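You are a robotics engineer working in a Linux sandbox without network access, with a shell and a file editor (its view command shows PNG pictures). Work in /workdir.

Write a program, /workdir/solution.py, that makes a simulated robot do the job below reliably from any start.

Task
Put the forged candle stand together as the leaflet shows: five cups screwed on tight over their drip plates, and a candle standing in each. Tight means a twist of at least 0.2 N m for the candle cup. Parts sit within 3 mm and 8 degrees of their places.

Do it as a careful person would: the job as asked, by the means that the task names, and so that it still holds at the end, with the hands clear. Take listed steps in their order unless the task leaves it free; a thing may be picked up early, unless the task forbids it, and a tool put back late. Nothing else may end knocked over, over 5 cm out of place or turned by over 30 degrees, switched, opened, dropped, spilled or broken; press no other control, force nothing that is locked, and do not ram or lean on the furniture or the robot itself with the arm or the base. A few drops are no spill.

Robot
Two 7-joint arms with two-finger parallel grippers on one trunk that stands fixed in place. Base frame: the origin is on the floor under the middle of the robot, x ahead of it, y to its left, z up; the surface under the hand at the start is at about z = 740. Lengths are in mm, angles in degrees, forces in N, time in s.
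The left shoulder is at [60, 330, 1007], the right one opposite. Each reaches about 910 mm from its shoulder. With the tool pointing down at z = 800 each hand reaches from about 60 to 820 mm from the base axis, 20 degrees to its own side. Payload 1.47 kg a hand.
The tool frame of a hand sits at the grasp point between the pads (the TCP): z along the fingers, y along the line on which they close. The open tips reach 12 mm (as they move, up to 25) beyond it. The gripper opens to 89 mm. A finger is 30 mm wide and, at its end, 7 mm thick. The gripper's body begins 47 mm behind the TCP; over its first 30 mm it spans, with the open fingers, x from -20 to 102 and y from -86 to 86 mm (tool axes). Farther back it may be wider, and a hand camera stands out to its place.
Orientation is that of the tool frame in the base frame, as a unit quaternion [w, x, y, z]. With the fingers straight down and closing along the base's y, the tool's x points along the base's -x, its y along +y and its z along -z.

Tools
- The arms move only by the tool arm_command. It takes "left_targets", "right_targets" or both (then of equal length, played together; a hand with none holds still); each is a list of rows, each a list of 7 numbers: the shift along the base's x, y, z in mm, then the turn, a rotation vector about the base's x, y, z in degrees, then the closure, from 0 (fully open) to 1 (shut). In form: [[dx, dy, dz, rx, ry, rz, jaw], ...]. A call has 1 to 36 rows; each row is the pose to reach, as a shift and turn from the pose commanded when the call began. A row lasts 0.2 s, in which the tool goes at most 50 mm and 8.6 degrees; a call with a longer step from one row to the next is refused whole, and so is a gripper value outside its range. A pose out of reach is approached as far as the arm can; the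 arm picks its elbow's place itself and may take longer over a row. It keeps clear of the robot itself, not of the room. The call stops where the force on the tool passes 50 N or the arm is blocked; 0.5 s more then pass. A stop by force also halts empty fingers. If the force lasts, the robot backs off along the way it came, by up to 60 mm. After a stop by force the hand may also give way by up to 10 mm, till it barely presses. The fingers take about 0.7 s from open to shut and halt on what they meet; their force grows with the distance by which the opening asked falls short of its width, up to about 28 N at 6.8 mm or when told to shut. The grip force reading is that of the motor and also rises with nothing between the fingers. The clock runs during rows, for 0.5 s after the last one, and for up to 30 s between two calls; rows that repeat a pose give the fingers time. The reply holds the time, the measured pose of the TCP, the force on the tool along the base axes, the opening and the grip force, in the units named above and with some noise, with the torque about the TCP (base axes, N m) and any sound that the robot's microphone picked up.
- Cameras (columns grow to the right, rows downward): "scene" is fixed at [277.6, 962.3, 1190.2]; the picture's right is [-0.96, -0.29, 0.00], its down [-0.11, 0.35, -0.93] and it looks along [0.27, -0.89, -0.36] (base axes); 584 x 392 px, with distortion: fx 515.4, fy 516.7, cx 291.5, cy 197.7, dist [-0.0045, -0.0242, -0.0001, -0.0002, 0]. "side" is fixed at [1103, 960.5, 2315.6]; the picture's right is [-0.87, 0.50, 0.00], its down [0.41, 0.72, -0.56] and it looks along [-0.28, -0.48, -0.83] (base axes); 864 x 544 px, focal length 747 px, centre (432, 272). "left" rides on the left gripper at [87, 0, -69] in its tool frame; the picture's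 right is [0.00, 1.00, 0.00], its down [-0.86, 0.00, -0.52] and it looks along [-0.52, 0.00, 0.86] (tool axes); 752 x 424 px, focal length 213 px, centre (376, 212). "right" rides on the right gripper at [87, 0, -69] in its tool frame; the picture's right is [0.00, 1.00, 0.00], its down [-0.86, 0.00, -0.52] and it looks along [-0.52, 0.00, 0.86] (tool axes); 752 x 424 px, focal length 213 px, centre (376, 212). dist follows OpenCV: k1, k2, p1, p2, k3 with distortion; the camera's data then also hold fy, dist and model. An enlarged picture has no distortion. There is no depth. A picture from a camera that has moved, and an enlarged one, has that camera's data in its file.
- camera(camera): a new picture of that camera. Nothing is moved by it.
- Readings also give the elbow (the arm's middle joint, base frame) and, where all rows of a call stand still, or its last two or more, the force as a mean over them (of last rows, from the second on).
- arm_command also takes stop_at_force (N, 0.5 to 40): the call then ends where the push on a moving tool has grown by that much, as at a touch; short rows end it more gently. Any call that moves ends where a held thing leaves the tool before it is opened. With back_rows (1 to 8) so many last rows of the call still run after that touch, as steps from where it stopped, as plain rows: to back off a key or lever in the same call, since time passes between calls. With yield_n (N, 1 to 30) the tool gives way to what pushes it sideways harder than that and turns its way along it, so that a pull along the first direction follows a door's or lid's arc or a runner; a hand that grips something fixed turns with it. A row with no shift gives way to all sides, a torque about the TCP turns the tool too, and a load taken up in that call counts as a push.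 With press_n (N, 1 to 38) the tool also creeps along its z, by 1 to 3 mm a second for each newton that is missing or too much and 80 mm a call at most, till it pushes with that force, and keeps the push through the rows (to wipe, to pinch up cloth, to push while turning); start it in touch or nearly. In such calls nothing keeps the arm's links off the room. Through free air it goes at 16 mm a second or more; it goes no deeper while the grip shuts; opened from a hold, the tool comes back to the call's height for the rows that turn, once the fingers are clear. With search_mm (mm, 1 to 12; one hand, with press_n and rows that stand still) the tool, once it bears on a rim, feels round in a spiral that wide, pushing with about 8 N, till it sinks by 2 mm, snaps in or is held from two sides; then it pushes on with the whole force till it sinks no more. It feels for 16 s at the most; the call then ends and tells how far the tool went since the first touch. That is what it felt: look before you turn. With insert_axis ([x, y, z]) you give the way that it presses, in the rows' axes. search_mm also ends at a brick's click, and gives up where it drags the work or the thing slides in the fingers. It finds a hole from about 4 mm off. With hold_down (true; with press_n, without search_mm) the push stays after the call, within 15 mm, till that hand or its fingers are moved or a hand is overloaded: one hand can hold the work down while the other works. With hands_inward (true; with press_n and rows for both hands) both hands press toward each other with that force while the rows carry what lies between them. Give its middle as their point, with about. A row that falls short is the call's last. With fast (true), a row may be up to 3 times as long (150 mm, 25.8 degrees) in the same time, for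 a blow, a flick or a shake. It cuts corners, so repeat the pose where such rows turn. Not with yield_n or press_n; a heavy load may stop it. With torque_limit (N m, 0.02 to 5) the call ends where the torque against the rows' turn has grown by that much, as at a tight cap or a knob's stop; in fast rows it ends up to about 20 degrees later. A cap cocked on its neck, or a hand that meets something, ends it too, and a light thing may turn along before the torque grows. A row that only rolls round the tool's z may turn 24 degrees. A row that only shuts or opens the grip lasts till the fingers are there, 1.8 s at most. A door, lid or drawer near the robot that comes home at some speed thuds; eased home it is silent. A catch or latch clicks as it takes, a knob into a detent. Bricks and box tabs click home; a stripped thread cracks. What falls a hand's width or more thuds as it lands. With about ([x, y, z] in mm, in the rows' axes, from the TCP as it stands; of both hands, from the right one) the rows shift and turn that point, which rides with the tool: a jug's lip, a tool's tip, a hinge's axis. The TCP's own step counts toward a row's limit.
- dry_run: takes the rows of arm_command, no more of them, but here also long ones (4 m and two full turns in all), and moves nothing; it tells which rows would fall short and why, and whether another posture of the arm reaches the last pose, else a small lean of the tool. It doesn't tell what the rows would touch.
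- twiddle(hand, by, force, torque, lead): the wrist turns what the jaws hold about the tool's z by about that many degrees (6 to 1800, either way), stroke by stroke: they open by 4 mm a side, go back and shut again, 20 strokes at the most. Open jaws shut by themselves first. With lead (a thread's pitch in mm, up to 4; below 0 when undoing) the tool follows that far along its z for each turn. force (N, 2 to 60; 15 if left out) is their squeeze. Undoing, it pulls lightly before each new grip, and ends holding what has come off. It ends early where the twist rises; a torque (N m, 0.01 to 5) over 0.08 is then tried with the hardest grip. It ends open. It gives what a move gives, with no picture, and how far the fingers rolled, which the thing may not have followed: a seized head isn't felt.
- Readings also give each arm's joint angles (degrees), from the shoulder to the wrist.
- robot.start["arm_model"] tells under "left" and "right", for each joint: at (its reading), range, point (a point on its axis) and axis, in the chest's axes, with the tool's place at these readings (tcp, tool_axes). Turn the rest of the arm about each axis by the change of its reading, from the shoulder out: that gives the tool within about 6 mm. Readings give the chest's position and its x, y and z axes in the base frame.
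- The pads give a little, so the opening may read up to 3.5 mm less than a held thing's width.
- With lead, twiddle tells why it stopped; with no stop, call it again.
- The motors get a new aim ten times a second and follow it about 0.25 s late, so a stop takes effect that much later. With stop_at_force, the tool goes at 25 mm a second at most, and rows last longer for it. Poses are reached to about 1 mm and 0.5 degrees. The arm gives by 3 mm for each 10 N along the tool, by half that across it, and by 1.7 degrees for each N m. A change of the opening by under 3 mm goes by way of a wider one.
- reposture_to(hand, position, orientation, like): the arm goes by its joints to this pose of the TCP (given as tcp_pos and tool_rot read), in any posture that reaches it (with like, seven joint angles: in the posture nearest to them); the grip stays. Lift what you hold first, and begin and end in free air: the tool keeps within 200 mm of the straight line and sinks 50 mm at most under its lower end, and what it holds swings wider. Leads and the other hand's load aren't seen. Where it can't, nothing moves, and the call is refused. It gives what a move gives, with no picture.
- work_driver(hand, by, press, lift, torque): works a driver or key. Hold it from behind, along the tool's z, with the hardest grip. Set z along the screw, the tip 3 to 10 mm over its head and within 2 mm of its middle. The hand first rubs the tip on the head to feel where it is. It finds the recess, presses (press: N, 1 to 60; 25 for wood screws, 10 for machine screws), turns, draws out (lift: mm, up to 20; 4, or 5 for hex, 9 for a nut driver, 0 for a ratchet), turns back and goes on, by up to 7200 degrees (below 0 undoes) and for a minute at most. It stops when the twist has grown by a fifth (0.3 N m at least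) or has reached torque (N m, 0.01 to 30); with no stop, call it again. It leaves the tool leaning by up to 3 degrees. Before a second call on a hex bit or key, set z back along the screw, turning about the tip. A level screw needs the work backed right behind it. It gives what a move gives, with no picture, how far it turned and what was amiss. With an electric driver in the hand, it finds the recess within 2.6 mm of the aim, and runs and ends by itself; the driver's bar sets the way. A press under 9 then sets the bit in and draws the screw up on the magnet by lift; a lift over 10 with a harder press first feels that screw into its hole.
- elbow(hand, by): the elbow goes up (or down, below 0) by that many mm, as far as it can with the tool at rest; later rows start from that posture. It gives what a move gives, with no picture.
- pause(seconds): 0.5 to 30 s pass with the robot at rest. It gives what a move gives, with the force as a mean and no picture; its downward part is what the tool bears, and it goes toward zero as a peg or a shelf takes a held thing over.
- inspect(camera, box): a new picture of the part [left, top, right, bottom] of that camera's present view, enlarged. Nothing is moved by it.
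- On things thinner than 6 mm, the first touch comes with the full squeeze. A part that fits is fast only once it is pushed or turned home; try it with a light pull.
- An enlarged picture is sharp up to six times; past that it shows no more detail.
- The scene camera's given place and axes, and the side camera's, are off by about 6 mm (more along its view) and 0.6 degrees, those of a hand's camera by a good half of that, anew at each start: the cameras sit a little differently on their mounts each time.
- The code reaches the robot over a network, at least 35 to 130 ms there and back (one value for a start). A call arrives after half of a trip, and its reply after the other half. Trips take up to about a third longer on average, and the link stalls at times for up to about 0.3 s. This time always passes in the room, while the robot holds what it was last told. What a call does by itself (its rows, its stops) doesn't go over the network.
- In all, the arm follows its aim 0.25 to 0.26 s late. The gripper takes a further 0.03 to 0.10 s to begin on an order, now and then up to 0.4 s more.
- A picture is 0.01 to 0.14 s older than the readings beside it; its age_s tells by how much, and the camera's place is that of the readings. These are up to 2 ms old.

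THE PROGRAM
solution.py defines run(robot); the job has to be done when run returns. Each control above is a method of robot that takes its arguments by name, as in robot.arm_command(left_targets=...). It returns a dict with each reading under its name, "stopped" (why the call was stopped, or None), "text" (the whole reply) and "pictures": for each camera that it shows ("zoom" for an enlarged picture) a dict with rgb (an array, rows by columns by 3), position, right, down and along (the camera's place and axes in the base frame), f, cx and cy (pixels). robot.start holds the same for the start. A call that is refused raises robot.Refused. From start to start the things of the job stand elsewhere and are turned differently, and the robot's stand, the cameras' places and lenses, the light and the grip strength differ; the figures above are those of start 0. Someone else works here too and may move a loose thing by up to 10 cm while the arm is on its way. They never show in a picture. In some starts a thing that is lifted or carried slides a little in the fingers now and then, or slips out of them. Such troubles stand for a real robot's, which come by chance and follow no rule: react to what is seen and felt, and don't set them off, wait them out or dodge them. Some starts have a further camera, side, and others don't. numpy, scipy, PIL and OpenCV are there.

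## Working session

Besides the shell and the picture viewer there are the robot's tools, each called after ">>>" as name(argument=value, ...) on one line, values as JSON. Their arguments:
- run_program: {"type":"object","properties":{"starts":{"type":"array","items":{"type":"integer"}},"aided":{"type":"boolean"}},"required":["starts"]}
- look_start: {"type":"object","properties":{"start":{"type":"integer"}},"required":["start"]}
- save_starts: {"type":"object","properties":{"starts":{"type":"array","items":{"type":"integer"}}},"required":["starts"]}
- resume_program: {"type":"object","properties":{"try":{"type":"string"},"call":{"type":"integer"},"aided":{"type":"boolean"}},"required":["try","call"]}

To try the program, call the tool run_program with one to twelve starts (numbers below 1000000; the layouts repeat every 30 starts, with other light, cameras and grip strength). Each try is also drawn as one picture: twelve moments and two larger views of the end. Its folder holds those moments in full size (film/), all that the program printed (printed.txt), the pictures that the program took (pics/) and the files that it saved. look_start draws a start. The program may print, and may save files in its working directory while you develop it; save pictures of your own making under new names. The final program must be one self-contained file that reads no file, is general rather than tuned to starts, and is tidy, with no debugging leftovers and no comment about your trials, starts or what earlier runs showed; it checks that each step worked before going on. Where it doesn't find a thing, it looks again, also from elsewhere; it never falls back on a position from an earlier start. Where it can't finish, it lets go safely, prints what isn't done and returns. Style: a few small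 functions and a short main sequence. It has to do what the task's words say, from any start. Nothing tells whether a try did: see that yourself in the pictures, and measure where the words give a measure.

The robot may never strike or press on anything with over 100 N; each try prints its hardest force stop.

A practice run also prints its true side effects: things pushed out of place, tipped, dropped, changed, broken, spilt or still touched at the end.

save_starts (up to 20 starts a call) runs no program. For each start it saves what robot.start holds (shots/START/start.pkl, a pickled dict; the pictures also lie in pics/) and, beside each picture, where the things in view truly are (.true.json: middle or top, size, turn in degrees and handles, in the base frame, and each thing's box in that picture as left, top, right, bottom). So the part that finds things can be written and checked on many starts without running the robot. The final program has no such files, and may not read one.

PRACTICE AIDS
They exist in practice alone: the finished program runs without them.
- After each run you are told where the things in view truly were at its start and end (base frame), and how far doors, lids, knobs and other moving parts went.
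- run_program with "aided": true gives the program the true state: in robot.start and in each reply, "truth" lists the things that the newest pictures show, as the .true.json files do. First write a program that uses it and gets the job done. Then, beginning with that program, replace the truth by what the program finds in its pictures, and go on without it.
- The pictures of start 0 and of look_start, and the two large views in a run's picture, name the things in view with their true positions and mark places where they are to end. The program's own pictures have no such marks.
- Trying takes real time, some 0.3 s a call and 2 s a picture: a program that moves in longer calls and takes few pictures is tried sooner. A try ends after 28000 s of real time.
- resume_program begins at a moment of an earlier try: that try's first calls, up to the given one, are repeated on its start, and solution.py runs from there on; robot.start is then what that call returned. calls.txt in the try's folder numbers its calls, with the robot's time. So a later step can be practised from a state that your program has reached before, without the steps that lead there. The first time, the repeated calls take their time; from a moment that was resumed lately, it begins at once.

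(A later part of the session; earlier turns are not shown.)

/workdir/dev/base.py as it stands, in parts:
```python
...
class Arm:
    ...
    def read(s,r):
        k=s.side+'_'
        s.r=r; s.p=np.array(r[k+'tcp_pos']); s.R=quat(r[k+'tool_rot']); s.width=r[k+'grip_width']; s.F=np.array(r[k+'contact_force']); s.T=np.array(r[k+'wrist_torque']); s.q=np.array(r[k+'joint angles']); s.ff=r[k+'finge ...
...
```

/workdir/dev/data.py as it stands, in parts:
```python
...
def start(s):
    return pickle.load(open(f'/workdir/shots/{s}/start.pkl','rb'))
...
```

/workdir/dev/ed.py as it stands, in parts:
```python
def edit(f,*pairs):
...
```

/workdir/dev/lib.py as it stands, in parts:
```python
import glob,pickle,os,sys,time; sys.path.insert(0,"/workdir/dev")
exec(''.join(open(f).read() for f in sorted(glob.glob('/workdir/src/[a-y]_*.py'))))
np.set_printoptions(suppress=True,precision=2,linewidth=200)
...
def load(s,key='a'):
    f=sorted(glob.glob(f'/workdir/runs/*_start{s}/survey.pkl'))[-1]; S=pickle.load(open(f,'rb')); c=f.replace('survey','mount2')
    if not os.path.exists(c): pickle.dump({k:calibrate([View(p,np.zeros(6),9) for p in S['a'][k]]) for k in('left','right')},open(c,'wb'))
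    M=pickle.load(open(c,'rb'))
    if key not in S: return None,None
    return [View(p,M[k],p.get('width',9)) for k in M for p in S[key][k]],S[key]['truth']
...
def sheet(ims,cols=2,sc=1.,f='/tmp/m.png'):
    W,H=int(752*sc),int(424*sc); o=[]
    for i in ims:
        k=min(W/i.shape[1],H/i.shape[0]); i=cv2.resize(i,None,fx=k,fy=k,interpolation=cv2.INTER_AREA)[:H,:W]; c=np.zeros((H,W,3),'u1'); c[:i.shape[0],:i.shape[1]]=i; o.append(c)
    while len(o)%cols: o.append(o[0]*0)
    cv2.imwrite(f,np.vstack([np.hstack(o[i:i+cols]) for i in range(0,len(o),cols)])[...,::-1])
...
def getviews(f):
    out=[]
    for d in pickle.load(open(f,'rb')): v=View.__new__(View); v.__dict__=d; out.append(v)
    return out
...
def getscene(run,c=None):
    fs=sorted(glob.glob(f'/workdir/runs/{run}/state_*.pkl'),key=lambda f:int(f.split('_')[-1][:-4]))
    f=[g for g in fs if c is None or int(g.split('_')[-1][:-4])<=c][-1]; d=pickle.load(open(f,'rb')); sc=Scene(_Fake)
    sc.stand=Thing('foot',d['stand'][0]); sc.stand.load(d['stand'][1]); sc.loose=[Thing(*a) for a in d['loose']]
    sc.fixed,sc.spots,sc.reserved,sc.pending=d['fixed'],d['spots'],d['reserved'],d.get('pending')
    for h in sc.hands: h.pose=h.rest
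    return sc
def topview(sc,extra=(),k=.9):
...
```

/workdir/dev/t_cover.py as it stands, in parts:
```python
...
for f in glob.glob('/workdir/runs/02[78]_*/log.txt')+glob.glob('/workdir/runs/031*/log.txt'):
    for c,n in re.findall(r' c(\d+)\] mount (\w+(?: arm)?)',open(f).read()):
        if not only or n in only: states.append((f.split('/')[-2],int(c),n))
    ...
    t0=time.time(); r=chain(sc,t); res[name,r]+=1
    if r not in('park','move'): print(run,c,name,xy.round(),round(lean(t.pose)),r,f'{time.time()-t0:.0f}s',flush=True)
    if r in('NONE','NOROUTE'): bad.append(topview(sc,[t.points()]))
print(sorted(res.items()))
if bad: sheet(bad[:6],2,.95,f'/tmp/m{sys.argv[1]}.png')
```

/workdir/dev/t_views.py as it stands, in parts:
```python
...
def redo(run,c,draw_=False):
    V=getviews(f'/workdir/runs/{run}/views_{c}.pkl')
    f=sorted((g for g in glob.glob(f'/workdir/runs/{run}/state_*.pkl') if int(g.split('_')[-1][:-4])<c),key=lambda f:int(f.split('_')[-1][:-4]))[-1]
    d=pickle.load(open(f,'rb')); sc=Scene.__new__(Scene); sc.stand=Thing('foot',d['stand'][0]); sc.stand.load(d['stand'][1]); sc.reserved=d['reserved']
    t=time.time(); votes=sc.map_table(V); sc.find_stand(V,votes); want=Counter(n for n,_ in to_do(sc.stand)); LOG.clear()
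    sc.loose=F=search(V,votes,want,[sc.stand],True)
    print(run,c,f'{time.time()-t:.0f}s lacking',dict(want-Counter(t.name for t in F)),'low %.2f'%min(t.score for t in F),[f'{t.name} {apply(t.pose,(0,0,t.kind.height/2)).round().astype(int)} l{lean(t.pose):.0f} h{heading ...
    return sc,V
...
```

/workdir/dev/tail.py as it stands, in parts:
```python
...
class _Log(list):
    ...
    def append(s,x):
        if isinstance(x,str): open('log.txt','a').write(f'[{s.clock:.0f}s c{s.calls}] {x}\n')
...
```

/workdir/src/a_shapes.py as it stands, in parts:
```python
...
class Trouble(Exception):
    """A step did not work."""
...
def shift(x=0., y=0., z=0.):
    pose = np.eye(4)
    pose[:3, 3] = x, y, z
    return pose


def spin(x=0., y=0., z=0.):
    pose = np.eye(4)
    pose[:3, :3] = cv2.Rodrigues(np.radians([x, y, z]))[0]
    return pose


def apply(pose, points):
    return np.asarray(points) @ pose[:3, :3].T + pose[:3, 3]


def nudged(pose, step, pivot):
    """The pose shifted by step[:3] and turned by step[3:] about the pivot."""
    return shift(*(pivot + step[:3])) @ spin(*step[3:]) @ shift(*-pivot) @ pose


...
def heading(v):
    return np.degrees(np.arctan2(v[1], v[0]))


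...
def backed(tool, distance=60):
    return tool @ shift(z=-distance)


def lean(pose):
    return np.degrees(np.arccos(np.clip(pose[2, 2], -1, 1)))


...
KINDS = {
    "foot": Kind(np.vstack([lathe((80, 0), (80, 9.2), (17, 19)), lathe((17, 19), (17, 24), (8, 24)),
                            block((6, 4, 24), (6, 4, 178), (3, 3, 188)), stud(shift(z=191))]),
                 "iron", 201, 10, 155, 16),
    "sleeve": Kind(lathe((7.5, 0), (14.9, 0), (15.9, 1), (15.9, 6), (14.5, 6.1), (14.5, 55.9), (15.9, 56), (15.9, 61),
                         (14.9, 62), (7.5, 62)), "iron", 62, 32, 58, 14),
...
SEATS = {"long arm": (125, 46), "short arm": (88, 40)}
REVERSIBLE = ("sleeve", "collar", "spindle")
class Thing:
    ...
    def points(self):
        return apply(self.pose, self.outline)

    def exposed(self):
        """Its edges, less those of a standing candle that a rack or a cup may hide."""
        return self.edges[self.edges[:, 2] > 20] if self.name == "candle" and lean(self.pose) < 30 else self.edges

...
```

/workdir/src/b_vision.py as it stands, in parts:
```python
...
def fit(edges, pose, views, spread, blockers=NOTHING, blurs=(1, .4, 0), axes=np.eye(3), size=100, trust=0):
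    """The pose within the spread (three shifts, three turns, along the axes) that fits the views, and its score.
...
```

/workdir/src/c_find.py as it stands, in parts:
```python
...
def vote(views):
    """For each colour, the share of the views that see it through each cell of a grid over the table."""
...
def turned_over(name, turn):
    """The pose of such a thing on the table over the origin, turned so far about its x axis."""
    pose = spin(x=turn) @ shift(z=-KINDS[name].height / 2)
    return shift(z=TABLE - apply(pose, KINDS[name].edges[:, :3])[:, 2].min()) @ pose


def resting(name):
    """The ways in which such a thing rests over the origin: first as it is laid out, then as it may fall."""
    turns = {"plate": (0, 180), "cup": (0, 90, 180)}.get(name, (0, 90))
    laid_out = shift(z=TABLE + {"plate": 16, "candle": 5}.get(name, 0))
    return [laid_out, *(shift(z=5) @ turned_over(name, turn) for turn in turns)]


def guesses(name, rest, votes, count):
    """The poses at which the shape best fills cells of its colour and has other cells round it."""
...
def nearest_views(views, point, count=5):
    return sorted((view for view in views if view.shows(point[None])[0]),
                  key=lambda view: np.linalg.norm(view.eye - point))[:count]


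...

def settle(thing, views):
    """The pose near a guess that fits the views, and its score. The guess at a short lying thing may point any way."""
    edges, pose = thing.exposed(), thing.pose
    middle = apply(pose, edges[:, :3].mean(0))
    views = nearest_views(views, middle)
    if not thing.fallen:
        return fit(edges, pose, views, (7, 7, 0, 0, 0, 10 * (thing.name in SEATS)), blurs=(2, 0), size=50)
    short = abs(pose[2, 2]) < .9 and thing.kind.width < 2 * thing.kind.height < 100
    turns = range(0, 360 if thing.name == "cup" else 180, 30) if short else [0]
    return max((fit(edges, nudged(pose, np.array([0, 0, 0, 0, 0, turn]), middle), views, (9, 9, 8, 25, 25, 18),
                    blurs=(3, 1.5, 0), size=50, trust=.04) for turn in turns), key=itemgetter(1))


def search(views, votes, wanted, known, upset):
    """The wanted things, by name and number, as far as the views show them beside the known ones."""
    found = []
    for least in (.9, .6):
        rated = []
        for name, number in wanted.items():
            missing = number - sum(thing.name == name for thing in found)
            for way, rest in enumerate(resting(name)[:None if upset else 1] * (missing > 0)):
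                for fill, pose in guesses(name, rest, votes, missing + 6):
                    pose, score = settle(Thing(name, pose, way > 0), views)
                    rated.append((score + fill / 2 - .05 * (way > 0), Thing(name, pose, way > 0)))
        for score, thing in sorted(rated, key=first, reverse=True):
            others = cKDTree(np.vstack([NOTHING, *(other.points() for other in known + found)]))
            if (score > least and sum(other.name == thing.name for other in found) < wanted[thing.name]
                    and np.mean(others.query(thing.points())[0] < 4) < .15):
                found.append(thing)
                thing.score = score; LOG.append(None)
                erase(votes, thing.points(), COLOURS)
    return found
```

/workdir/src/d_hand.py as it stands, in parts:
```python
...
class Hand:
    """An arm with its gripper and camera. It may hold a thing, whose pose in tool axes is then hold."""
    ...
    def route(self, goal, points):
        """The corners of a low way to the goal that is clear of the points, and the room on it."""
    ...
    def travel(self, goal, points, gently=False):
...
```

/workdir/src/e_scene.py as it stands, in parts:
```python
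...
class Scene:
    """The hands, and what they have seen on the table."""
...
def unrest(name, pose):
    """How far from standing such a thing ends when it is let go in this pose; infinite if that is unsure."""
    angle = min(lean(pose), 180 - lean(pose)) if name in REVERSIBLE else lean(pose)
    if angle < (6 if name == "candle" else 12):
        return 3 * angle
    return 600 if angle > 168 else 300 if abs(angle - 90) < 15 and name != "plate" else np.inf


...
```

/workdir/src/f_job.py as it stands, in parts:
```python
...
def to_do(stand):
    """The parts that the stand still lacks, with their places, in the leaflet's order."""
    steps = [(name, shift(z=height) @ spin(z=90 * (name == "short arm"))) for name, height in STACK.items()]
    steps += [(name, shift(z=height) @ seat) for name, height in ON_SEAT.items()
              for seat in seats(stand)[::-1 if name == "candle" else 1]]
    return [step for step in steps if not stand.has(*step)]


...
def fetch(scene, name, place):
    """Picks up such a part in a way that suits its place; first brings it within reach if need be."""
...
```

```bash
cd /workdir; awk -F'[c\\]]' '$2>=1021' runs/046_start79/log.txt | cut -c1-200 | tail -14; grep -E " c(102[6-9]|103[0-9]|104[0-5])\]" runs/046_start79/moves.txt | cut -c1-260; cat dev/fs.py
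```

```text
[2499s c1021]   fit#150 confirm 0.99 at [509.5  56.5 923.1] moved [0.5 0.6 1.1 0.5 0.2 0. ]
[2499s c1021] confirm candle: score 0.99 off [0.5 0.6 1.1 0.5 0.2 0. ]
[2499s c1021] found 1 of 1 lacking {} lowest candle [508 547 747] 84 1.16*
[2499s c1021] mount candle cpu 512
[2499s c1021] take candle left [456.5 516.  769.5] yaw 31 tilt 55
[2516s c1027]   fit#151 sight 1.03 at [503.9 544.3 748.9] moved [-4.  -3.2  2.1  4.3 -1.  -1.5]
[2523s c1031] put_down candle at [493.9 497.2 740.7] lean 4 [505.8 497.2 804.1] yaw 0 tilt 28
[2527s c1033]   fit#152 check_hold 0.81 at [489.1 498.2 776.9] moved [-1.4  0.7 -1.6  0.8  1.9 -0.2]
[2530s c1036] NOTE heard: thud
[2532s c1037] take candle left [490.3 497.2 807. ] yaw -15 tilt 0
[2542s c1042]   fit#153 sight 0.44 at [490.3 498.  740.1] moved [ 0.   0.8  0.1  3.  -0.5  0. ]
[2546s c1045] TROUBLE the fingers missed the candle
[2516s c1026] left n=1 [0.  0.  0.  0.  0.  0.  0.6] -> [414.0, 490.5, 805.6] w=38.5 F=[-0.7, -0.1, 0.2] T=[0.0, 0.01, -0.04] q=[-22  31   6 170  15 -76   2] 
[2518s c1028] left n=1 [  7.6   5.5 -12.6  -0.2   0.2  -1.5   0.6] -> [422.8, 495.5, 793.5] w=38.5 F=[0.6, 0.7, 0.1] T=[0.01, 0.0, 0.05] q=[-23  34   5 167  11 -76   2] 
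[2520s c1029] left n=2 [ 28.2  16.4 -22.7   0.1  -0.1  -0.    0.6] -> [450.7, 511.1, 771.1] w=38.5 F=[-0.1, 0.9, -0.6] T=[0.0, -0.03, -0.01] q=[-23  39   4 160  10 -74   1] 
[2521s c1030] left n=1 [0. 0. 0. 0. 0. 0. 1.] -> [450.7, 511.1, 770.9] w=21.1 F=[0.4, -0.4, 0.8] T=[-0.01, 0.02, 0.0] q=[-23  40   4 160  10 -75   1] 
[2523s c1031] left n=3 [ 0.2 -0.5 34.9 -0.2  0.2  0.   1. ] -> [452.0, 510.5, 806.4] w=21.1 F=[-0.1, -0.3, -0.2] T=[0.01, 0.0, 0.01] q=[-23  29   4 164  11 -67   1] 
[2527s c1032] left n=14 [ 53.9 -14.5  36.  -21.6  80.9 -24.6   1. ] -> [505.2, 497.6, 843.7] w=21.1 F=[0.4, 1.4, 0.0] T=[0.01, -0.03, 0.01] q=[-51  40  44  93 -30  88   2] 
[2528s c1034] left n=2 [  2.4   0.5 -12.5  -0.7  -1.9   0.1   1. ] -> [507.4, 497.3, 830.7] w=21.1 F=[0.4, -0.1, -0.2] T=[-0.01, -0.02, 0.02] q=[-52  40  44  95 -30  85   2] 
[2530s c1035] left n=1 [  0.    0.  -30.2   0.   -0.1   0.    1. ] -> [508.0, 497.7, 814.7] w=21.1 F=[0.4, 0.0, 1.1] T=[-0.01, 0.04, -0.01] q=[-52  41  43  96 -30  83   2] stopped in row 1 (left hand): the force on the tool changed by as much as was asked; the
[2530s c1036] left n=1 [0.  0.  0.  0.  0.  0.  0.6] -> [508.0, 497.7, 814.6] w=36.6 F=[0.1, 0.7, 0.4] T=[0.02, 0.01, 0.01] q=[-52  41  43  96 -30  83   2] heard: thud
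[2532s c1037] left n=3 [22.2  0.7 44.8  0.   0.   0.   0.6] -> [531.0, 498.7, 859.2] w=36.6 F=[-0.2, 0.2, -0.7] T=[-0.03, 0.02, 0.03] q=[-48  41  43  87 -28  90   1] 
[2535s c1038] left n=12 [-228.    81.5  202.6   12.3  -24.3   49.1    0.6] -> [302.3, 579.3, 1062.5] w=36.6 F=[0.7, 0.0, 0.4] T=[0.0, 0.0, 0.04] q=[-83 -30  29 126  14  82 -10] 
[2540s c1040] left n=11 [ 192.7  -83.4 -190.9    0.2   -0.1  -64.9    0.6] -> [494.7, 497.5, 869.0] w=36.6 F=[-0.7, -0.3, 0.4] T=[0.03, 0.03, -0.01] q=[-29   7   8 126  -2  47 -35] 
[2542s c1041] left n=1 [0.  0.  0.  0.  0.  0.  0.6] -> [494.3, 497.1, 869.2] w=38.7 F=[-0.8, -1.1, 0.2] T=[0.0, -0.05, -0.02] q=[-29   6   8 126  -2  47 -35] 
[2543s c1043] left n=1 [ -1.6  -2.7 -19.4  -0.    0.1  -0.    0.6] -> [491.9, 494.5, 849.7] w=38.7 F=[0.1, -0.1, 0.7] T=[0.05, 0.01, 0.01] q=[-28   8   8 128  -2  44 -34] 
[2545s c1044] left n=2 [ -0.2  -0.1 -40.   -0.   -0.   -0.1   0.6] -> [491.9, 493.2, 808.7] w=38.7 F=[0.4, -0.1, -0.5] T=[0.01, 0.01, -0.01] q=[-28  13   7 130  -3  37 -33] 
[2546s c1045] left n=1 [0. 0. 0. 0. 0. 0. 1.] -> [491.9, 493.2, 808.6] w=0.0 F=[0.1, -0.2, 0.4] T=[0.03, -0.02, -0.02] q=[-28  13   7 130  -3  37 -34] 
import sys,glob,cv2,numpy as np
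run=sys.argv[1]; d=glob.glob(f'/workdir/runs/{run}')[0]; cols=int(sys.argv[2]); ims=[]
ids=[k for a in sys.argv[3:] for k in (range(int(a.split('-')[0]),int(a.split('-')[1])+1) if '-' in a else [int(a)])]
W=min(1500//cols,752); H=W*424//752
for k in ids: ims.append(cv2.resize(cv2.imread(f'{d}/fits/{k:03d}.jpg'),(W,H),interpolation=cv2.INTER_AREA))
while len(ims)%cols: ims.append(ims[0]*0)
cv2.imwrite('/tmp/m.png',np.vstack([np.hstack(ims[i:i+cols]) for i in range(0,len(ims),cols)]))
```

```bash
cd /workdir; python3 dev/fs.py 046_start79 2 151-153
```

```text
(no output)
```

View /tmp/m.png

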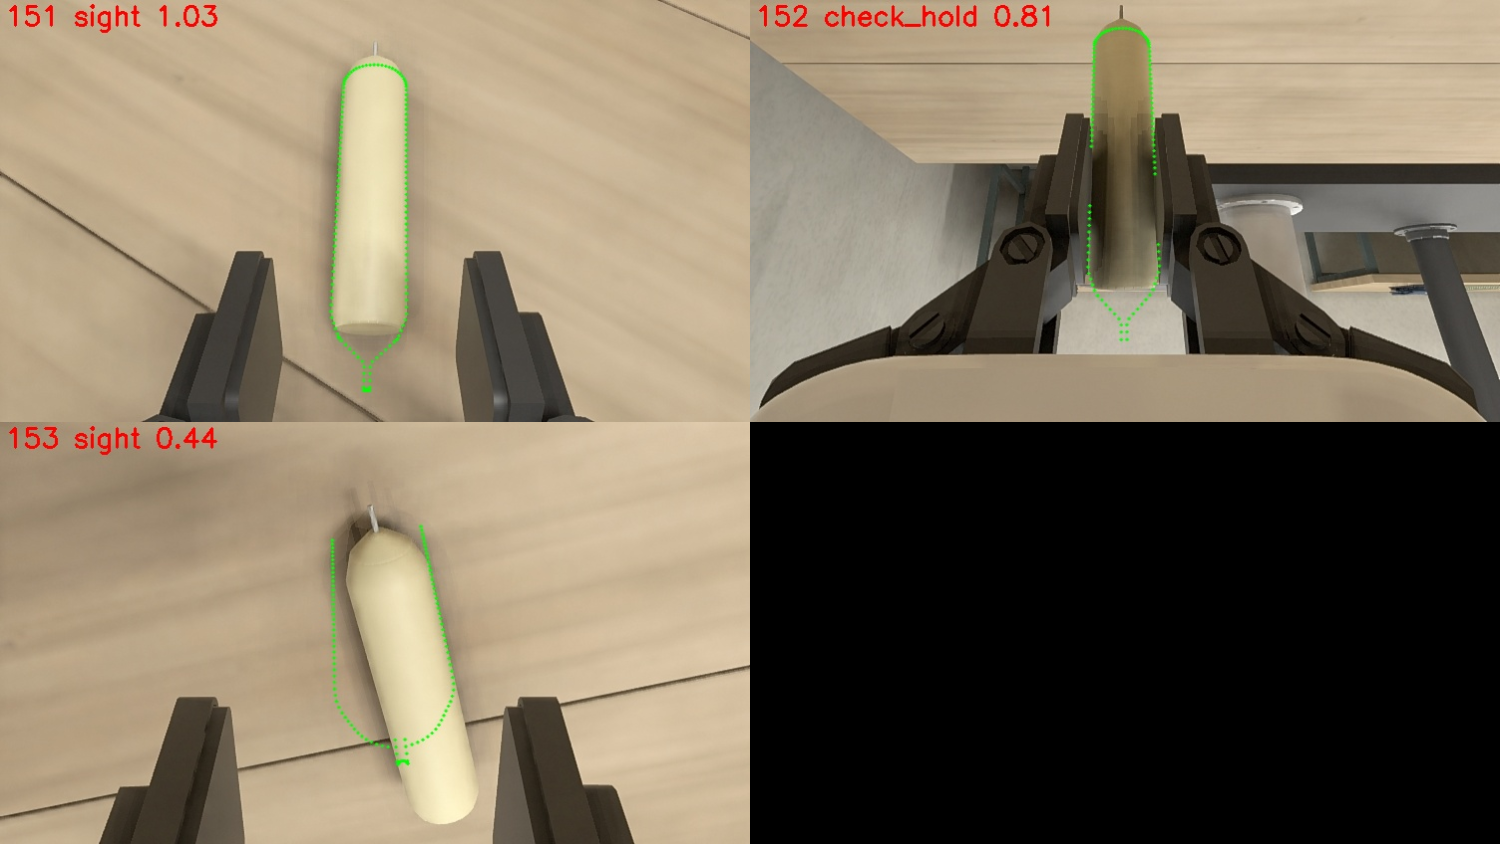

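```bash
cd /workdir; cat > dev/t_flip.py <<'E'
exec(open('/workdir/dev/lib.py').read())
import re
for f in sorted(glob.glob('/workdir/runs/0[2-4]*/log.txt')):
    run=f.split('/')[-2]; txt=open(f).read(); vs=sorted(int(g.split('_')[-1][:-4]) for g in glob.glob(f'/workdir/runs/{run}/views_*.pkl'))
    for c,x,y,ln in re.findall(r' c(\d+)\] found .*?candle \[ *(-?\d+) +(-?\d+) +\d+\] (\d+) [\d.]+\*',txt):
        if not 60<int(ln)<120: continue
        k=[v for v in vs if v<=int(c)]
        if not k: continue
        views=getviews(f'/workdir/runs/{run}/views_{k[-1]}.pkl'); votes=vote(views)
        G=[g for g in guesses('candle',resting('candle')[2],votes,7) if np.hypot(*(apply(g[1],(0,0,46))[:2]-(int(x),int(y))))<80]
        if not G: print(run,c,'no guess'); continue
        fill,pose=G[0]; edges=KINDS['candle'].edges; middle=apply(pose,edges[:,:3].mean(0)); near=nearest_views(views,middle); out=[]
        for turn in (0,180):
            p,s=fit(edges,nudged(pose,np.array([0,0,0,0,0,turn]),middle),near,(9,9,8,25,25,18),blurs=(3,1.5,0),size=50,trust=.04)
            out.append(f'{s:.2f} lean {lean(p):.0f} head {heading(p[:,2]):.0f} mid {apply(p,(0,0,46)).round()}')
        print(run,c,' | '.join(out),flush=True)
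print(KINDS['candle'].edges[:,:3].mean(0))
E
timeout 550 python3 dev/t_flip.py
```

```text
031_start24 585 0.87 lean 82 head -107 mid [676. -32. 751.] | 0.80 lean 78 head 72 mid [675. -36. 751.]
031_start24 640 0.89 lean 83 head -107 mid [676. -33. 751.] | 0.80 lean 77 head 72 mid [675. -36. 752.]
031_start24 695 0.87 lean 82 head -108 mid [677. -32. 751.] | 0.80 lean 78 head 72 mid [675. -36. 751.]
031_start24 810 1.15 lean 88 head -115 mid [657. -76. 752.] | 0.70 lean 94 head 64 mid [655. -81. 753.]
032_start34 620 0.71 lean 66 head -1 mid [502. 291. 761.] | 0.56 lean 93 head -174 mid [506. 292. 759.]
032_start34 811 0.54 lean 85 head -2 mid [499. 262. 758.] | 0.52 lean 87 head 179 mid [508. 262. 757.]
032_start34 852 0.78 lean 66 head -10 mid [494. 261. 761.] | 0.51 lean 100 head 174 mid [506. 260. 765.]
032_start34 923 0.73 lean 87 head 147 mid [459. 197. 752.] | 0.71 lean 90 head -33 mid [458. 198. 752.]
032_start34 964 1.09 lean 91 head -33 mid [462. 196. 752.] | 0.77 lean 85 head 147 mid [469. 191. 752.]
046_start79 848 0.77 lean 80 head -90 mid [288. 153. 752.] | 0.69 lean 76 head 87 mid [289. 146. 753.]
046_start79 903 0.73 lean 98 head -92 mid [289. 149. 756.] | 0.69 lean 77 head 88 mid [288. 146. 751.]
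046_start79 1021 0.82 lean 84 head -149 mid [469. 524. 751.] | 0.85 lean 88 head 30 mid [470. 525. 751.]
046_start80 584 0.56 lean 80 head 20 mid [284.  48. 755.] | 0.40 lean 95 head -161 mid [289.  50. 756.]
046_start80 707 0.57 lean 79 head 20 mid [283.  47. 753.] | 0.39 lean 97 head -161 mid [289.  49. 755.]
046_start80 759 0.58 lean 90 head -162 mid [281.  47. 753.] | 0.47 lean 70 head 22 mid [275.  44. 750.]
046_start80 812 0.56 lean 79 head 20 mid [284.  48. 754.] | 0.42 lean 89 head -162 mid [290.  49. 753.]
046_start80 865 0.56 lean 81 head 19 mid [284.  48. 754.] | 0.46 lean 89 head -163 mid [290.  50. 753.]
[-0.   -0.   52.52]
```

```bash
cd /workdir; cat dev/t_views.py; cat dev/ed.py; sed -i 's/p,s=fit(edges,nudged(pose,np.array(\[0,0,0,0,0,turn\]),middle),near,(9,9,8,25,25,18),blurs=(3,1.5,0),size=50,trust=.04)/q=nudged(pose,np.array([0,0,0,0,0,turn]),middle); p,s=fit(edges,q,near,(9,9,14,22,22,0),blurs=(3,1.5,0),size=50,trust=.04,axes=q[:3,:3]); s0=s; p,s=fit(edges,p,near,(3,3,6,6,6,0),blurs=(1,0),size=50,axes=p[:3,:3]); out.append(f"{s0:.2f}")/' dev/t_flip.py; timeout 550 python3 dev/t_flip.py
```

```text
exec(open('/workdir/dev/lib.py').read())
def redo(run,c,draw_=False):
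    V=getviews(f'/workdir/runs/{run}/views_{c}.pkl')
    f=sorted((g for g in glob.glob(f'/workdir/runs/{run}/state_*.pkl') if int(g.split('_')[-1][:-4])<c),key=lambda f:int(f.split('_')[-1][:-4]))[-1]
    d=pickle.load(open(f,'rb')); sc=Scene.__new__(Scene); sc.stand=Thing('foot',d['stand'][0]); sc.stand.load(d['stand'][1]); sc.reserved=d['reserved']
    t=time.time(); votes=sc.map_table(V); sc.find_stand(V,votes); want=Counter(n for n,_ in to_do(sc.stand)); LOG.clear()
    sc.loose=F=search(V,votes,want,[sc.stand],True)
    print(run,c,f'{time.time()-t:.0f}s lacking',dict(want-Counter(t.name for t in F)),'low %.2f'%min(t.score for t in F),[f'{t.name} {apply(t.pose,(0,0,t.kind.height/2)).round().astype(int)} l{lean(t.pose):.0f} h{heading(t.pose[:,2]):.0f} {t.score:.2f}' for t in F if t.fallen])
    return sc,V
if __name__=='__main__':
    for a in sys.argv[1:]: redo(*a.split(':')[:1],int(a.split(':')[1]))
def edit(f,*pairs):
    f='/workdir/'+f; s=open(f).read()
    for a,b in pairs:
        if isinstance(a,tuple):
            i=s.index(a[0]); j=s.index(a[1],i) if a[1] else len(s); s=s[:i]+b+s[j:]
        else:
            assert a in s,(f,a); s=s.replace(a,b)
    open(f,'w').write(s)
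031_start24 585 0.87 | 0.88 lean 82 head -107 mid [677. -32. 751.] | 0.96 | 1.08 lean 88 head 72 mid [677. -30. 751.]
031_start24 640 0.89 | 0.90 lean 82 head -107 mid [676. -33. 751.] | 0.95 | 1.08 lean 88 head 72 mid [677. -30. 751.]
031_start24 695 0.87 | 0.88 lean 82 head -108 mid [677. -32. 751.] | 0.95 | 1.09 lean 88 head 72 mid [677. -30. 751.]
031_start24 810 1.15 | 1.16 lean 88 head -115 mid [657. -76. 752.] | 0.75 | 0.80 lean 88 head 65 mid [658. -75. 753.]
032_start34 620 0.72 | 0.93 lean 62 head -2 mid [501. 290. 764.] | 0.64 | 0.71 lean 100 head -175 mid [501. 292. 759.]
032_start34 811 0.57 | 0.58 lean 82 head -4 mid [499. 263. 755.] | 0.52 | 0.56 lean 77 head -179 mid [504. 264. 751.]
032_start34 852 0.82 | 1.06 lean 64 head -11 mid [494. 260. 765.] | 0.58 | 0.75 lean 105 head 171 mid [500. 259. 768.]
032_start34 923 0.75 | 0.76 lean 87 head 147 mid [458. 198. 751.] | 0.95 | 1.00 lean 90 head -33 mid [462. 196. 751.]
032_start34 964 1.09 | 1.10 lean 91 head -33 mid [462. 196. 751.] | 0.84 | 0.92 lean 85 head 148 mid [458. 198. 751.]
046_start79 848 0.77 | 0.79 lean 79 head -90 mid [288. 154. 752.] | 0.74 | 0.85 lean 85 head 88 mid [288. 154. 751.]
046_start79 903 0.76 | 0.78 lean 79 head -90 mid [288. 153. 752.] | 0.74 | 0.89 lean 85 head 89 mid [289. 155. 752.]
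046_start79 1021 0.83 | 0.84 lean 84 head -148 mid [469. 524. 751.] | 0.94 | 0.99 lean 89 head 30 mid [471. 525. 751.]
046_start80 584 0.56 | 0.57 lean 79 head 20 mid [284.  48. 756.] | 0.45 | 0.69 lean 89 head -163 mid [281.  47. 752.]
046_start80 707 0.58 | 0.59 lean 79 head 20 mid [283.  47. 753.] | 0.46 | 0.59 lean 94 head -162 mid [280.  46. 754.]
046_start80 759 0.58 | 0.59 lean 89 head -163 mid [281.  47. 752.] | 0.48 | 0.51 lean 69 head 23 mid [275.  44. 750.]
046_start80 812 0.56 | 0.57 lean 79 head 20 mid [284.  48. 754.] | 0.46 | 0.61 lean 89 head -163 mid [281.  47. 752.]
046_start80 865 0.56 | 0.57 lean 80 head 19 mid [284.  47. 753.] | 0.47 | 0.53 lean 82 head -164 mid [285.  47. 751.]
[-0.   -0.   52.52]
```

```bash
cd /workdir; sed -i 's/middle=apply(pose,edges\[:,:3\].mean(0))/middle=apply(pose,(0,0,46))/; s/(9,9,14,22,22,0)/(9,9,9,18,18,0)/; s/(3,3,6,6,6,0)/(4,4,4,8,8,0)/' dev/t_flip.py; timeout 550 python3 dev/t_flip.py
```

```text
031_start24 585 0.86 | 0.88 lean 82 head -107 mid [677. -32. 751.] | 1.07 | 1.09 lean 88 head 72 mid [677. -30. 751.]
031_start24 640 0.88 | 0.90 lean 82 head -107 mid [676. -32. 751.] | 1.07 | 1.09 lean 88 head 72 mid [677. -30. 751.]
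031_start24 695 0.87 | 0.88 lean 82 head -107 mid [677. -32. 751.] | 1.07 | 1.09 lean 88 head 72 mid [677. -30. 751.]
031_start24 810 1.15 | 1.16 lean 88 head -115 mid [657. -76. 752.] | 0.84 | 0.86 lean 82 head 65 mid [658. -74. 752.]
032_start34 620 0.66 | 0.86 lean 64 head -1 mid [502. 290. 763.] | 0.82 | 0.95 lean 115 head 179 mid [497. 289. 765.]
032_start34 811 0.55 | 0.65 lean 78 head -6 mid [496. 261. 763.] | 0.70 | 0.80 lean 106 head 172 mid [491. 261. 762.]
032_start34 852 0.74 | 1.07 lean 64 head -11 mid [494. 260. 765.] | 0.74 | 0.92 lean 104 head 172 mid [491. 262. 761.]
032_start34 923 0.74 | 0.76 lean 87 head 147 mid [458. 198. 751.] | 0.99 | 1.00 lean 89 head -33 mid [462. 196. 751.]
032_start34 964 1.09 | 1.10 lean 91 head -33 mid [462. 196. 751.] | 0.90 | 0.92 lean 85 head 148 mid [458. 198. 751.]
046_start79 848 0.76 | 0.80 lean 79 head -90 mid [288. 153. 752.] | 0.87 | 0.90 lean 87 head 89 mid [289. 155. 752.]
046_start79 903 0.73 | 0.74 lean 99 head -92 mid [289. 149. 756.] | 0.88 | 0.90 lean 86 head 89 mid [288. 155. 752.]
046_start79 1021 0.82 | 0.84 lean 84 head -148 mid [469. 524. 751.] | 0.98 | 0.99 lean 89 head 30 mid [471. 525. 751.]
046_start80 584 0.56 | 0.57 lean 79 head 20 mid [284.  48. 756.] | 0.66 | 0.69 lean 89 head -163 mid [281.  47. 752.]
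046_start80 707 0.57 | 0.59 lean 80 head 20 mid [283.  47. 753.] | 0.57 | 0.59 lean 94 head -162 mid [280.  46. 754.]
046_start80 759 0.58 | 0.59 lean 89 head -163 mid [281.  46. 752.] | 0.56 | 0.58 lean 80 head 20 mid [283.  47. 753.]
046_start80 812 0.55 | 0.57 lean 79 head 20 mid [284.  48. 754.] | 0.59 | 0.61 lean 89 head -163 mid [281.  47. 752.]
046_start80 865 0.55 | 0.57 lean 80 head 19 mid [284.  47. 754.] | 0.60 | 0.62 lean 87 head -163 mid [281.  46. 752.]
[-0.   -0.   52.52]
```

```bash
cd /workdir; grep -E " c(54[1-5])\]" runs/046_start78/moves.txt | cut -c1-300;  awk -F'[c\\]]' '$2>=530 && $2<=600' runs/046_start78/log.txt | grep -v "fit#\|confirm\|fixture" | cut -c1-200; for r in 045_start69 045_start71 045_start73 045_start74; do c=$(grep -m1 "take foot" runs/$r/log.txt | sed 's/.* c\([0-9]*\)\].*/\1/'); awk -F'[c\\]]' -v c=$c '$2>c+3 && $2<c+12' runs/$r/moves.txt | grep -E "n=(1[0-9]|2[0-9]).* 1\. *\]" | cut -c1-190; done
```

```text
[1498s c541] left n=3 [ -0.    0.1 -89.9   0.   -0.   -0.    0.3] -> [295.5, -14.3, 825.3] w=59.4 F=[-0.8, -0.5, 0.2] T=[-0.05, 0.02, -0.02] q=[ 16  28  51 116 -32  74  -6] 
[1499s c542] left n=1 [0. 0. 0. 0. 0. 0. 1.] -> [295.3, -14.9, 825.4] w=0.1 F=[0.5, -1.0, 1.4] T=[-0.02, -0.01, -0.03] q=[ 16  28  51 116 -32  74  -6] 
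[1502s c543] left n=2 [  0.2  25.8 -54.2  -0.1   0.1  -0.    1. ] -> [295.2, 11.2, 770.4] w=0.1 F=[0.6, 0.0, 0.7] T=[-0.03, -0.01, 0.01] q=[ 15  31  47 122 -37  66  -4] 
[1504s c544] left n=2 [43.4 24.8  0.4 -0.  -0.  -0.   1. ] -> [307.7, 17.6, 774.7] w=0.1 F=[-0.2, 0.2, 0.0] T=[-0.01, 0.02, -0.01] q=[ 12  31  48 122 -36  66  -8] stopped in row 2 (left hand): the force on the tool changed by as much as was asked; the commanded pose now lies on the row's line, as fa
[1505s c545] left n=3 [  1.4 -24.5  54.8   0.    0.    0.    1. ] -> [308.6, -6.9, 829.6] w=0.1 F=[0.4, -0.3, 0.0] T=[0.01, 0.05, 0.0] q=[ 12  27  51 116 -31  74 -10] 
[1381s c530] lower cup: entry 8.5 end -2.0 left 3.1 miss [ 0.5  0.2  3.1  0.  -0.2 -0.3] F [-0.5 -2.1  0.9]
[1445s c531] twiddle  | fingers rolled: 1060.0 | strokes: 7 z 912.1
[1467s c532] twiddle  | fingers rolled: 45.0 | strokes: 2 | stopped: the twist at the wrist rose to the torque asked for z 912.4
[1475s c537] mount cup cpu 334
[1475s c537] shove foot by [34.6 20.   0. ] from [295.9  10.4 771.7] tilt 25
[1505s c545] TROUBLE no hand can take the cup
[1505s c545] free_hands  cpu 345
[1575s c585] stand 0.71
[1605s c588] found 6 of 6 lacking {} lowest candle [575 398 747] 1 0.88*; cup [510 168 753] 90 1.19*
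[1605s c588] mount cup cpu 381
[1605s c588] take cup left [511.7 149.7 771.4] yaw 4 tilt 25
[1634s c598] put_down cup at [610.7 203.9 755.2] lean 90 [602.9 185.2 772.1] yaw 0 tilt 7
[338s c104] right n=22 [-215.8   15.1    0.2    0.     0.   -41.3    1. ] -> [516.3, -22.5, 858.6] w=11.8 F=[9.1, -2.3, 0.1] T=[0.04, -0.12, -0.02] q=[-69 -62 109 112   3  45  93] 
[341s c105] right n=10 [-100.5   10.8    0.7    0.3    0.   -18.3    1. ] -> [414.8, -10.6, 858.5] w=11.8 F=[8.1, -1.9, -2.4] T=[-0.01, -0.01, 0.15] q=[-63 -63 109 105   8  71 106] 
[213s c76] left n=22 [-168.6 -139.3   -0.1    0.1    0.4    0.1    1. ] -> [483.4, 26.1, 860.1] w=7.9 F=[7.6, 6.6, 0.5] T=[0.11, -0.22, 0.07] q=[ -11   16   34  131   80   40 -133] 
[171s c61] right n=22 [-209.6  -52.1   -0.1   -0.1    0.1    0.     1. ] -> [477.8, -65.4, 859.8] w=12.2 F=[8.3, 2.2, -1.0] T=[-0.04, -0.07, -0.11] q=[   3   11   13  134   82   48 -136] 
[174s c62] right n=10 [-99.1 -21.9  -0.6   0.1   0.3   0.5   1. ] -> [380.5, -86.1, 859.6] w=12.2 F=[10.1, 3.3, 0.3] T=[0.08, -0.25, -0.15] q=[   3   -4   14  154   87   51 -142] 
```

```bash
cd /workdir; python3 - <<'E'
import sys; sys.path.insert(0,'dev')
from ed import edit
edit('src/c_find.py',(('def settle','def search'),'''def settle(thing, views):
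    """The pose near a guess that fits the views, and its score. The guess at a lying thing may point the wrong way."""
    edges, pose = thing.exposed(), thing.pose
    middle = apply(pose, (0, 0, thing.kind.height / 2))
    views = nearest_views(views, apply(pose, edges[:, :3].mean(0)))
    if not thing.fallen:
        return fit(edges, pose, views, (7, 7, 0, 0, 0, 10 * (thing.name in SEATS)), blurs=(2, 0), size=50)
    turns = {"cup": range(0, 360, 30), "candle": (0, 180), **dict.fromkeys(REVERSIBLE, range(0, 180, 30))}
    starts = [nudged(pose, np.array([0, 0, 0, 0, 0, turn]), middle)
              for turn in (turns.get(thing.name, [0]) if abs(pose[2, 2]) < .9 else [0])]
    return max((fit(edges, start, views, (9, 9, 9, 22, 22, 22 * (thing.name in SEATS)), axes=start[:3, :3],
                    blurs=(3, 1.5, 0), size=50, trust=.04) for start in starts), key=itemgetter(1))


'''))
E
cat > dev/t_reg.py <<'E'
exec(open('/workdir/dev/t_views.py').read().split("if __name__")[0])
import re
cases=[]
for f in sorted(glob.glob('/workdir/runs/0[34]*/log.txt')):
    run=f.split('/')[-2]; vs=sorted(int(g.split('_')[-1][:-4]) for g in glob.glob(f'/workdir/runs/{run}/views_*.pkl')); seen=set()
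    for c,rest in re.findall(r' c(\d+)\] found (.*\*.*)',open(f).read()):
        k=[v for v in vs if v<=int(c)]; key=tuple(re.findall(r'(\w+) \[ *(\d+)\d ',';'.join(p for p in rest.split(';') if '*' in p)))
        if k and key not in seen: seen.add(key); cases.append((run,k[-1],[p.split('lowest')[-1].strip() for p in rest.split(';') if '*' in p]))
print(len(cases))
for run,c,old in cases[::-1][int(sys.argv[1])::2][:int(sys.argv[2])]:
    try: redo(run,c); print('      old',old,flush=True)
    except Exception as e: print(run,c,'ERR',e)
E
(timeout 570 python3 dev/t_reg.py 0 16 > /tmp/r0.txt 2>&1 &) ; timeout 570 python3 dev/t_reg.py 1 16 > /tmp/r1.txt 2>&1; sleep 3; cat /tmp/r0.txt /tmp/r1.txt | sed 's/lacking {} //; s/_start//' | cut -c1-190
```

```text
106
04681 530 13s low 0.99 ['plate [ 512 -127  744] l1 h178 1.55']
      old ['plate [ 512 -127  740] 1 1.54*']
04681 385 12s low 1.01 ['plate [ 668 -197  752] l7 h-176 1.22']
      old ['plate [ 669 -197  747] 7 1.22*']
04680 750 9s low 0.83 ['candle [281  47 753] l90 h-162 0.83']
      old ['candle [325  61 753] 90 0.83*']
04680 288 12s low 1.06 ['plate [ 686 -317  752] l7 h159 1.22', 'candle [512 247 792] l0 h-116 1.20']
      old ['plate [ 686 -317  748] 7 1.22*']
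04679 894 9s low 1.17 ['candle [288 155 752] l87 h89 1.17']
      old ['candle [290 195 762] 98 1.03*']
04679 679 11s low 1.09 ['cup [ 550 -378  753] l90 h-87 1.27']
      old ['cup [ 549 -361  753] 90 1.26*']
04679 360 11s low 1.07 ['cup [564 -93 753] l89 h103 1.28']
      old ['cup [ 568 -109  753] 89 1.26*']
04678 427 13s low 0.66 ['cup [1102 -228  751] l93 h102 0.66']
      old ['cup [1105 -245  753] 93 0.64*']
04663 631 8s low 0.97 ['candle [412 336 792] l2 h-103 1.03', 'candle [405 391 792] l1 h150 1.00']
      old ['candle [406 391 746] 1 1.01*', 'candle [412 338 747] 2 1.03*']
04660 108 16s low 1.00 []
      old ['candle [523 321 747] 0 1.15*']
04589 268 12s low 0.94 ['spindle [867 325 753] l90 h-78 0.96']
      old ['spindle [863 348 753] 90 0.95*']
04574 320 12s low 0.93 ['cup [ 568 -285  754] l92 h88 1.16']
      old ['cup [ 568 -302  754] 92 1.18*']
04185 330 11s low 1.01 ['candle [517 303 793] l1 h-121 1.19', 'candle [505 192 793] l2 h-167 1.18']
      old ['candle [505 192 747] 1 1.18*', 'candle [518 304 746] 1 1.19*']
04068 299 12s low 0.88 ['plate [577  14 743] l1 h-47 1.63', 'candle [499 251 793] l1 h-127 1.05']
      old ['candle [499 252 746] 1 1.05*', 'plate [577  14 739] 1 1.63*']
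03949 164 14s low 0.97 ['candle [502 219 793] l0 h179 1.15']
      old ['candle [501 219 747] 0 1.16*']
03944 312 12s low 0.94 ['plate [ 596 -113  744] l1 h173 1.68']
      old ['plate [ 596 -113  740] 1 1.68*']
106
04681 454 13s low 1.03 ['plate [534 -45 743] l1 h-112 1.31']
      old ['plate [534 -45 739] 1 1.31*']
04681 331 12s low 1.00 ['plate [ 678 -178  753] l5 h-56 1.14']
      old ['plate [ 678 -178  749] 5 1.14*']
04680 579 9s low 0.94 ['candle [281  47 752] l89 h-163 0.94']
      old ['candle [242  33 747] 80 0.84*']
04679 1012 9s low 1.31 ['candle [471 525 751] l89 h30 1.31']
      old ['candle [508 547 747] 84 1.16*']
04679 835 8s low 1.16 ['candle [288 155 752] l87 h89 1.16']
      old ['candle [288 199 744] 80 1.07*']
04679 542 11s low 1.02 ['candle [501 219 793] l0 h-43 1.17', 'cup [ 695 -135  753] l90 h-8 1.02']
      old ['cup [ 678 -133  753] 90 1.01*', 'candle [528 267 746] 1 1.22*']
04678 585 11s low 0.88 ['cup [512 152 753] l91 h-86 1.19']
      old ['candle [575 398 747] 1 0.88*', 'cup [510 168 753] 90 1.19*']
04678 92 15s low 0.87 ['candle [577 342 793] l1 h47 0.87']
      old ['candle [575 399 747] 0 0.94*']
04660 440 14s low 0.84 ['cup [ 549 -151  755] l97 h-58 0.84']
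      old ['cup [ 540 -136  757] 97 0.83*', 'plate [ 532 -218  740] 2 1.40*']
04589 319 14s low 0.83 ['candle [604 324 792] l1 h42 0.92', 'spindle [802 308 753] l89 h-45 0.83']
      old ['spindle [786 324 753] 90 0.84*', 'candle [603 323 746] 1 0.91*']
04586 427 10s low 0.98 ['cup [ 494 -232  754] l93 h70 1.22']
      old ['cup [ 488 -248  754] 92 1.22*']
04186 80 15s low 0.91 ['candle [598 308 792] l1 h48 0.91']
      old ['candle [597 307 746] 1 0.92*']
04170 168 15s low 0.85 ['candle [473 318 793] l0 h-97 1.09', 'candle [527 536 792] l3 h-179 0.91', 'short arm [706 356 754] l89 h-43 0.85']
      old ['short arm [700 362 755] 90 0.87*', 'candle [529 536 746] 3 0.91*', 'candle [512 482 747] 0 1.00*']
03950 81 16s low 1.00 []
      old ['candle [513 247 746] 1 1.21*']
03946 387 12s low 0.95 ['cup [ 810 -320  754] l90 h45 1.15', 'candle [471 365 793] l1 h82 1.15', 'candle [469 478 793] l1 h-46 1.11']
      old ['candle [469 424 747] 2 1.07*', 'candle [468 478 747] 1 1.10*', 'cup [ 798 -332  754] 90 1.15*', 'candle [471 365 747] 0 1.15*']
03941 79 15s low 0.98 ['candle [559 323 793] l1 h58 0.98']
      old ['candle [559 323 747] 1 0.98*']
```

```bash
cd /workdir; cat > dev/t_chain.py <<'E'
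"""kinematic recovery chains: seed N near|way names..."""
exec(open('/workdir/dev/lib.py').read().replace("/workdir/src/",os.environ.get('SRC','/workdir/src/')) if (os:=__import__('os')) else 0)
import re
rng=np.random.default_rng(int(sys.argv[1])); N=int(sys.argv[2]); mode=sys.argv[3]; only=sys.argv[4:]
states=[]
for f in sorted(glob.glob('/workdir/runs/039_*/log.txt')+glob.glob('/workdir/runs/04[015]*/log.txt')):
    for c,n in re.findall(r' c(\d+)\] mount (\w+(?: arm)?)',open(f).read()):
        if not only or n in only: states.append((f.split('/')[-2],int(c),n))
class Got(Exception): pass
def _tr(s,h,g):
    h.pose=h.rest; h.width=9
    if not h.held and h.route(g,s.points())[0]<-18: h.goal=g; OUT.append('NOROUTE'); raise Trouble('route')
    h.pose=g
Scene.travel=_tr
def pick_up(sc,t,plan):
    sc.travel(plan.hand,backed(t.pose@np.linalg.inv(plan.hold))); plan.hand.pose=plan.hand.rest
    sc.loose.remove(t); plan.hand.held,plan.hand.hold=t,plan.hold
def let_go(h,d=0): h.held=None; h.pose=h.rest
def check_hold(h,v): return 0
Hand.look=lambda s,p=None:None
Hand.move=lambda s,*a,**k:False
Hand.grip=lambda s,w:None
_pd=put_down
def put_down(sc,h,g): OUT.append(('' if h.held.name==name else h.held.name+':')+('up' if unrest(h.held.name,g)<100 else 'move')); _pd(sc,h,g)
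_ps=plan_shove
def plan_shove(sc,t,way):
    p=_ps(sc,t,way)
    if p: OUT.append('shove:'+t.name); MOVE.append((t,way))
    return p
def bring_arm_in(sc,a): OUT.append('slide'); raise Got
res=Counter(); bad=[]; T0=time.time()
for i in range(N):
    run,c,name=states[rng.integers(len(states))]; sc=getscene(run,c); ts=[t for t in sc.loose if t.name==name]
    if not ts: continue
    t=ts[rng.integers(len(ts))]; sc.loose=[u for u in sc.loose if u is t or u.name!=name]
    todo=[s for s in to_do(sc.stand) if s[0]==name]; sc.stand.load(sc.stand.parts+todo[:-1])
    tree=cKDTree(sc.points(t)); a,b=t.pose[:2,3],sc.stand.pose[:2,3]
    rest=turned_over(name,0 if name=='plate' else 90 if name=='candle' or rng.random()<.8 else 0)
    while True:
        xy=a+(b-a)*rng.uniform(0,1.1)+rng.normal(0,70,2) if mode=='way' else b+rng.normal(0,110,2)
        t.pose=shift(*xy)@spin(z=rng.uniform(0,360))@rest; t.fallen=True; P=t.points()
        if xy[0]>215 and tree.query(P)[0].min()>3.5 and np.linalg.norm(P[:,:2]-b,axis=1).min()>78 and cKDTree(sc.fixed[:,:2]).query(P[:,:2])[0].min()>3.5: break
    if os.environ.get('ONLY') and str(i) not in os.environ['ONLY'].split(','): continue
    t0=time.time(); OUT=[]; ok=False
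    for setback in range(4):
        MOVE=[]; n=len(OUT)
        try: fetch(sc,name,todo[-1][1]); ok=True; break
        except Got: ok=True; break
        except Trouble as e:
            if str(e)=='route':
                for h in sc.hands: h.mishaps+=[h.goal]
            else:
                for u,way in MOVE: u.pose=shift(*way)@u.pose
            for h in sc.hands: h.pose=h.rest
            if len(OUT)==n: break
            OUT.append('|')
    res[name,ok,any('shove' in o for o in OUT)]+=1
    if not ok or len(OUT)>2: print(i,run,name,xy.round(),'rel',(xy-b).round(),'OK' if ok else 'FAIL',*OUT,f'{time.time()-t0:.0f}s',flush=True)
    if not ok: bad.append(topview(sc,[P])[200:,150:1000])
    if time.time()-T0>500: break
print(i+1,sorted(res.items()))
if bad: sheet(bad[:9],3,.66,f'/tmp/m{sys.argv[1]}.png')
E
(timeout 575 python3 dev/t_chain.py 1 60 near plate cup candle > /tmp/r0.txt 2>&1 &) ; timeout 575 python3 dev/t_chain.py 2 60 way > /tmp/r1.txt 2>&1; while pgrep -f t_chain.py >/dev/null; do sleep 2; done; cat /tmp/r0.txt /tmp/r1.txt | cut -c1-170
```

```text
1 040_start68 candle [458.  -0.] rel [ 60. -81.] FAIL 35s
8 045_start74 cup [261. -57.] rel [-122.   22.] OK shove:foot | move up 9s
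12 040_start61 candle [538. -72.] rel [ 75. -70.] OK shove:candle | move up 3s
20 041_start72 candle [300. 120.] rel [-120.  160.] OK shove:candle | move up 4s
29 039_start39 candle [ 427. -202.] rel [   5. -178.] FAIL move move move move move | move move move move move | move move move move move | move move move move move | 9s
37 045_start69 cup [339.  75.] rel [-80.  95.] FAIL move move move move move | move move move move move | move move move move move | move move move move move | 11s
38 041_start70 candle [230.  58.] rel [-153.  -25.] OK shove:foot | move up 5s
44 039_start49 candle [ 483. -105.] rel [  65. -144.] OK shove:candle | move up 30s
46 040_start60 candle [363.  30.] rel [-37.  91.] OK shove:candle | move move move up 5s
49 045_start86 candle [309.  56.] rel [-132.   57.] OK move move move move move | move move move move move | move up 7s
53 045_start73 cup [543.  20.] rel [104.  42.] OK move move up 3s
57 040_start64 candle [347. 100.] rel [-74. 120.] OK shove:candle | up 5s
59 039_start48 candle [386. 236.] rel [  9. 177.] FAIL shove:candle | move move move move move | move move move move move | move move move move move | 9s
60 [(('candle', False, False), 2), (('candle', False, True), 1), (('candle', True, False), 10), (('candle', True, True), 6), (('cup', False, False), 1), (('cup', True, Fa
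7 041_start82 cup [550.   2.] rel [151. -18.] OK move move move up 4s
10 040_start63 candle [411.  54.] rel [ 11. 114.] OK shove:candle | up 3s
13 045_start88 cup [506. -12.] rel [126.  68.] OK move move up 4s
26 040_start66 candle [440. 400.] rel [ 19. 360.] OK move move move up 2s
29 039_start50 candle [288. -63.] rel [-111.   38.] OK shove:foot | move up 5s
33 040_start67 candle [325. 263.] rel [-102.  286.] OK move move move up 3s
49 040_start64 candle [472. 131.] rel [ 51. 152.] FAIL move move move move move | move move move move move | move move move move move | move move move move move | 9s
52 039_start51 candle [449. 162.] rel [ 70. 102.] OK shove:foot | shove:candle | up 17s
56 041_start82 candle [606. -10.] rel [207. -30.] FAIL shove:candle | move move move move move | move move move move move | move move move move move | 8s
60 [(('candle', False, False), 1), (('candle', False, True), 1), (('candle', True, False), 12), (('candle', True, True), 3), (('collar', True, False), 6), (('cup', True, 
```

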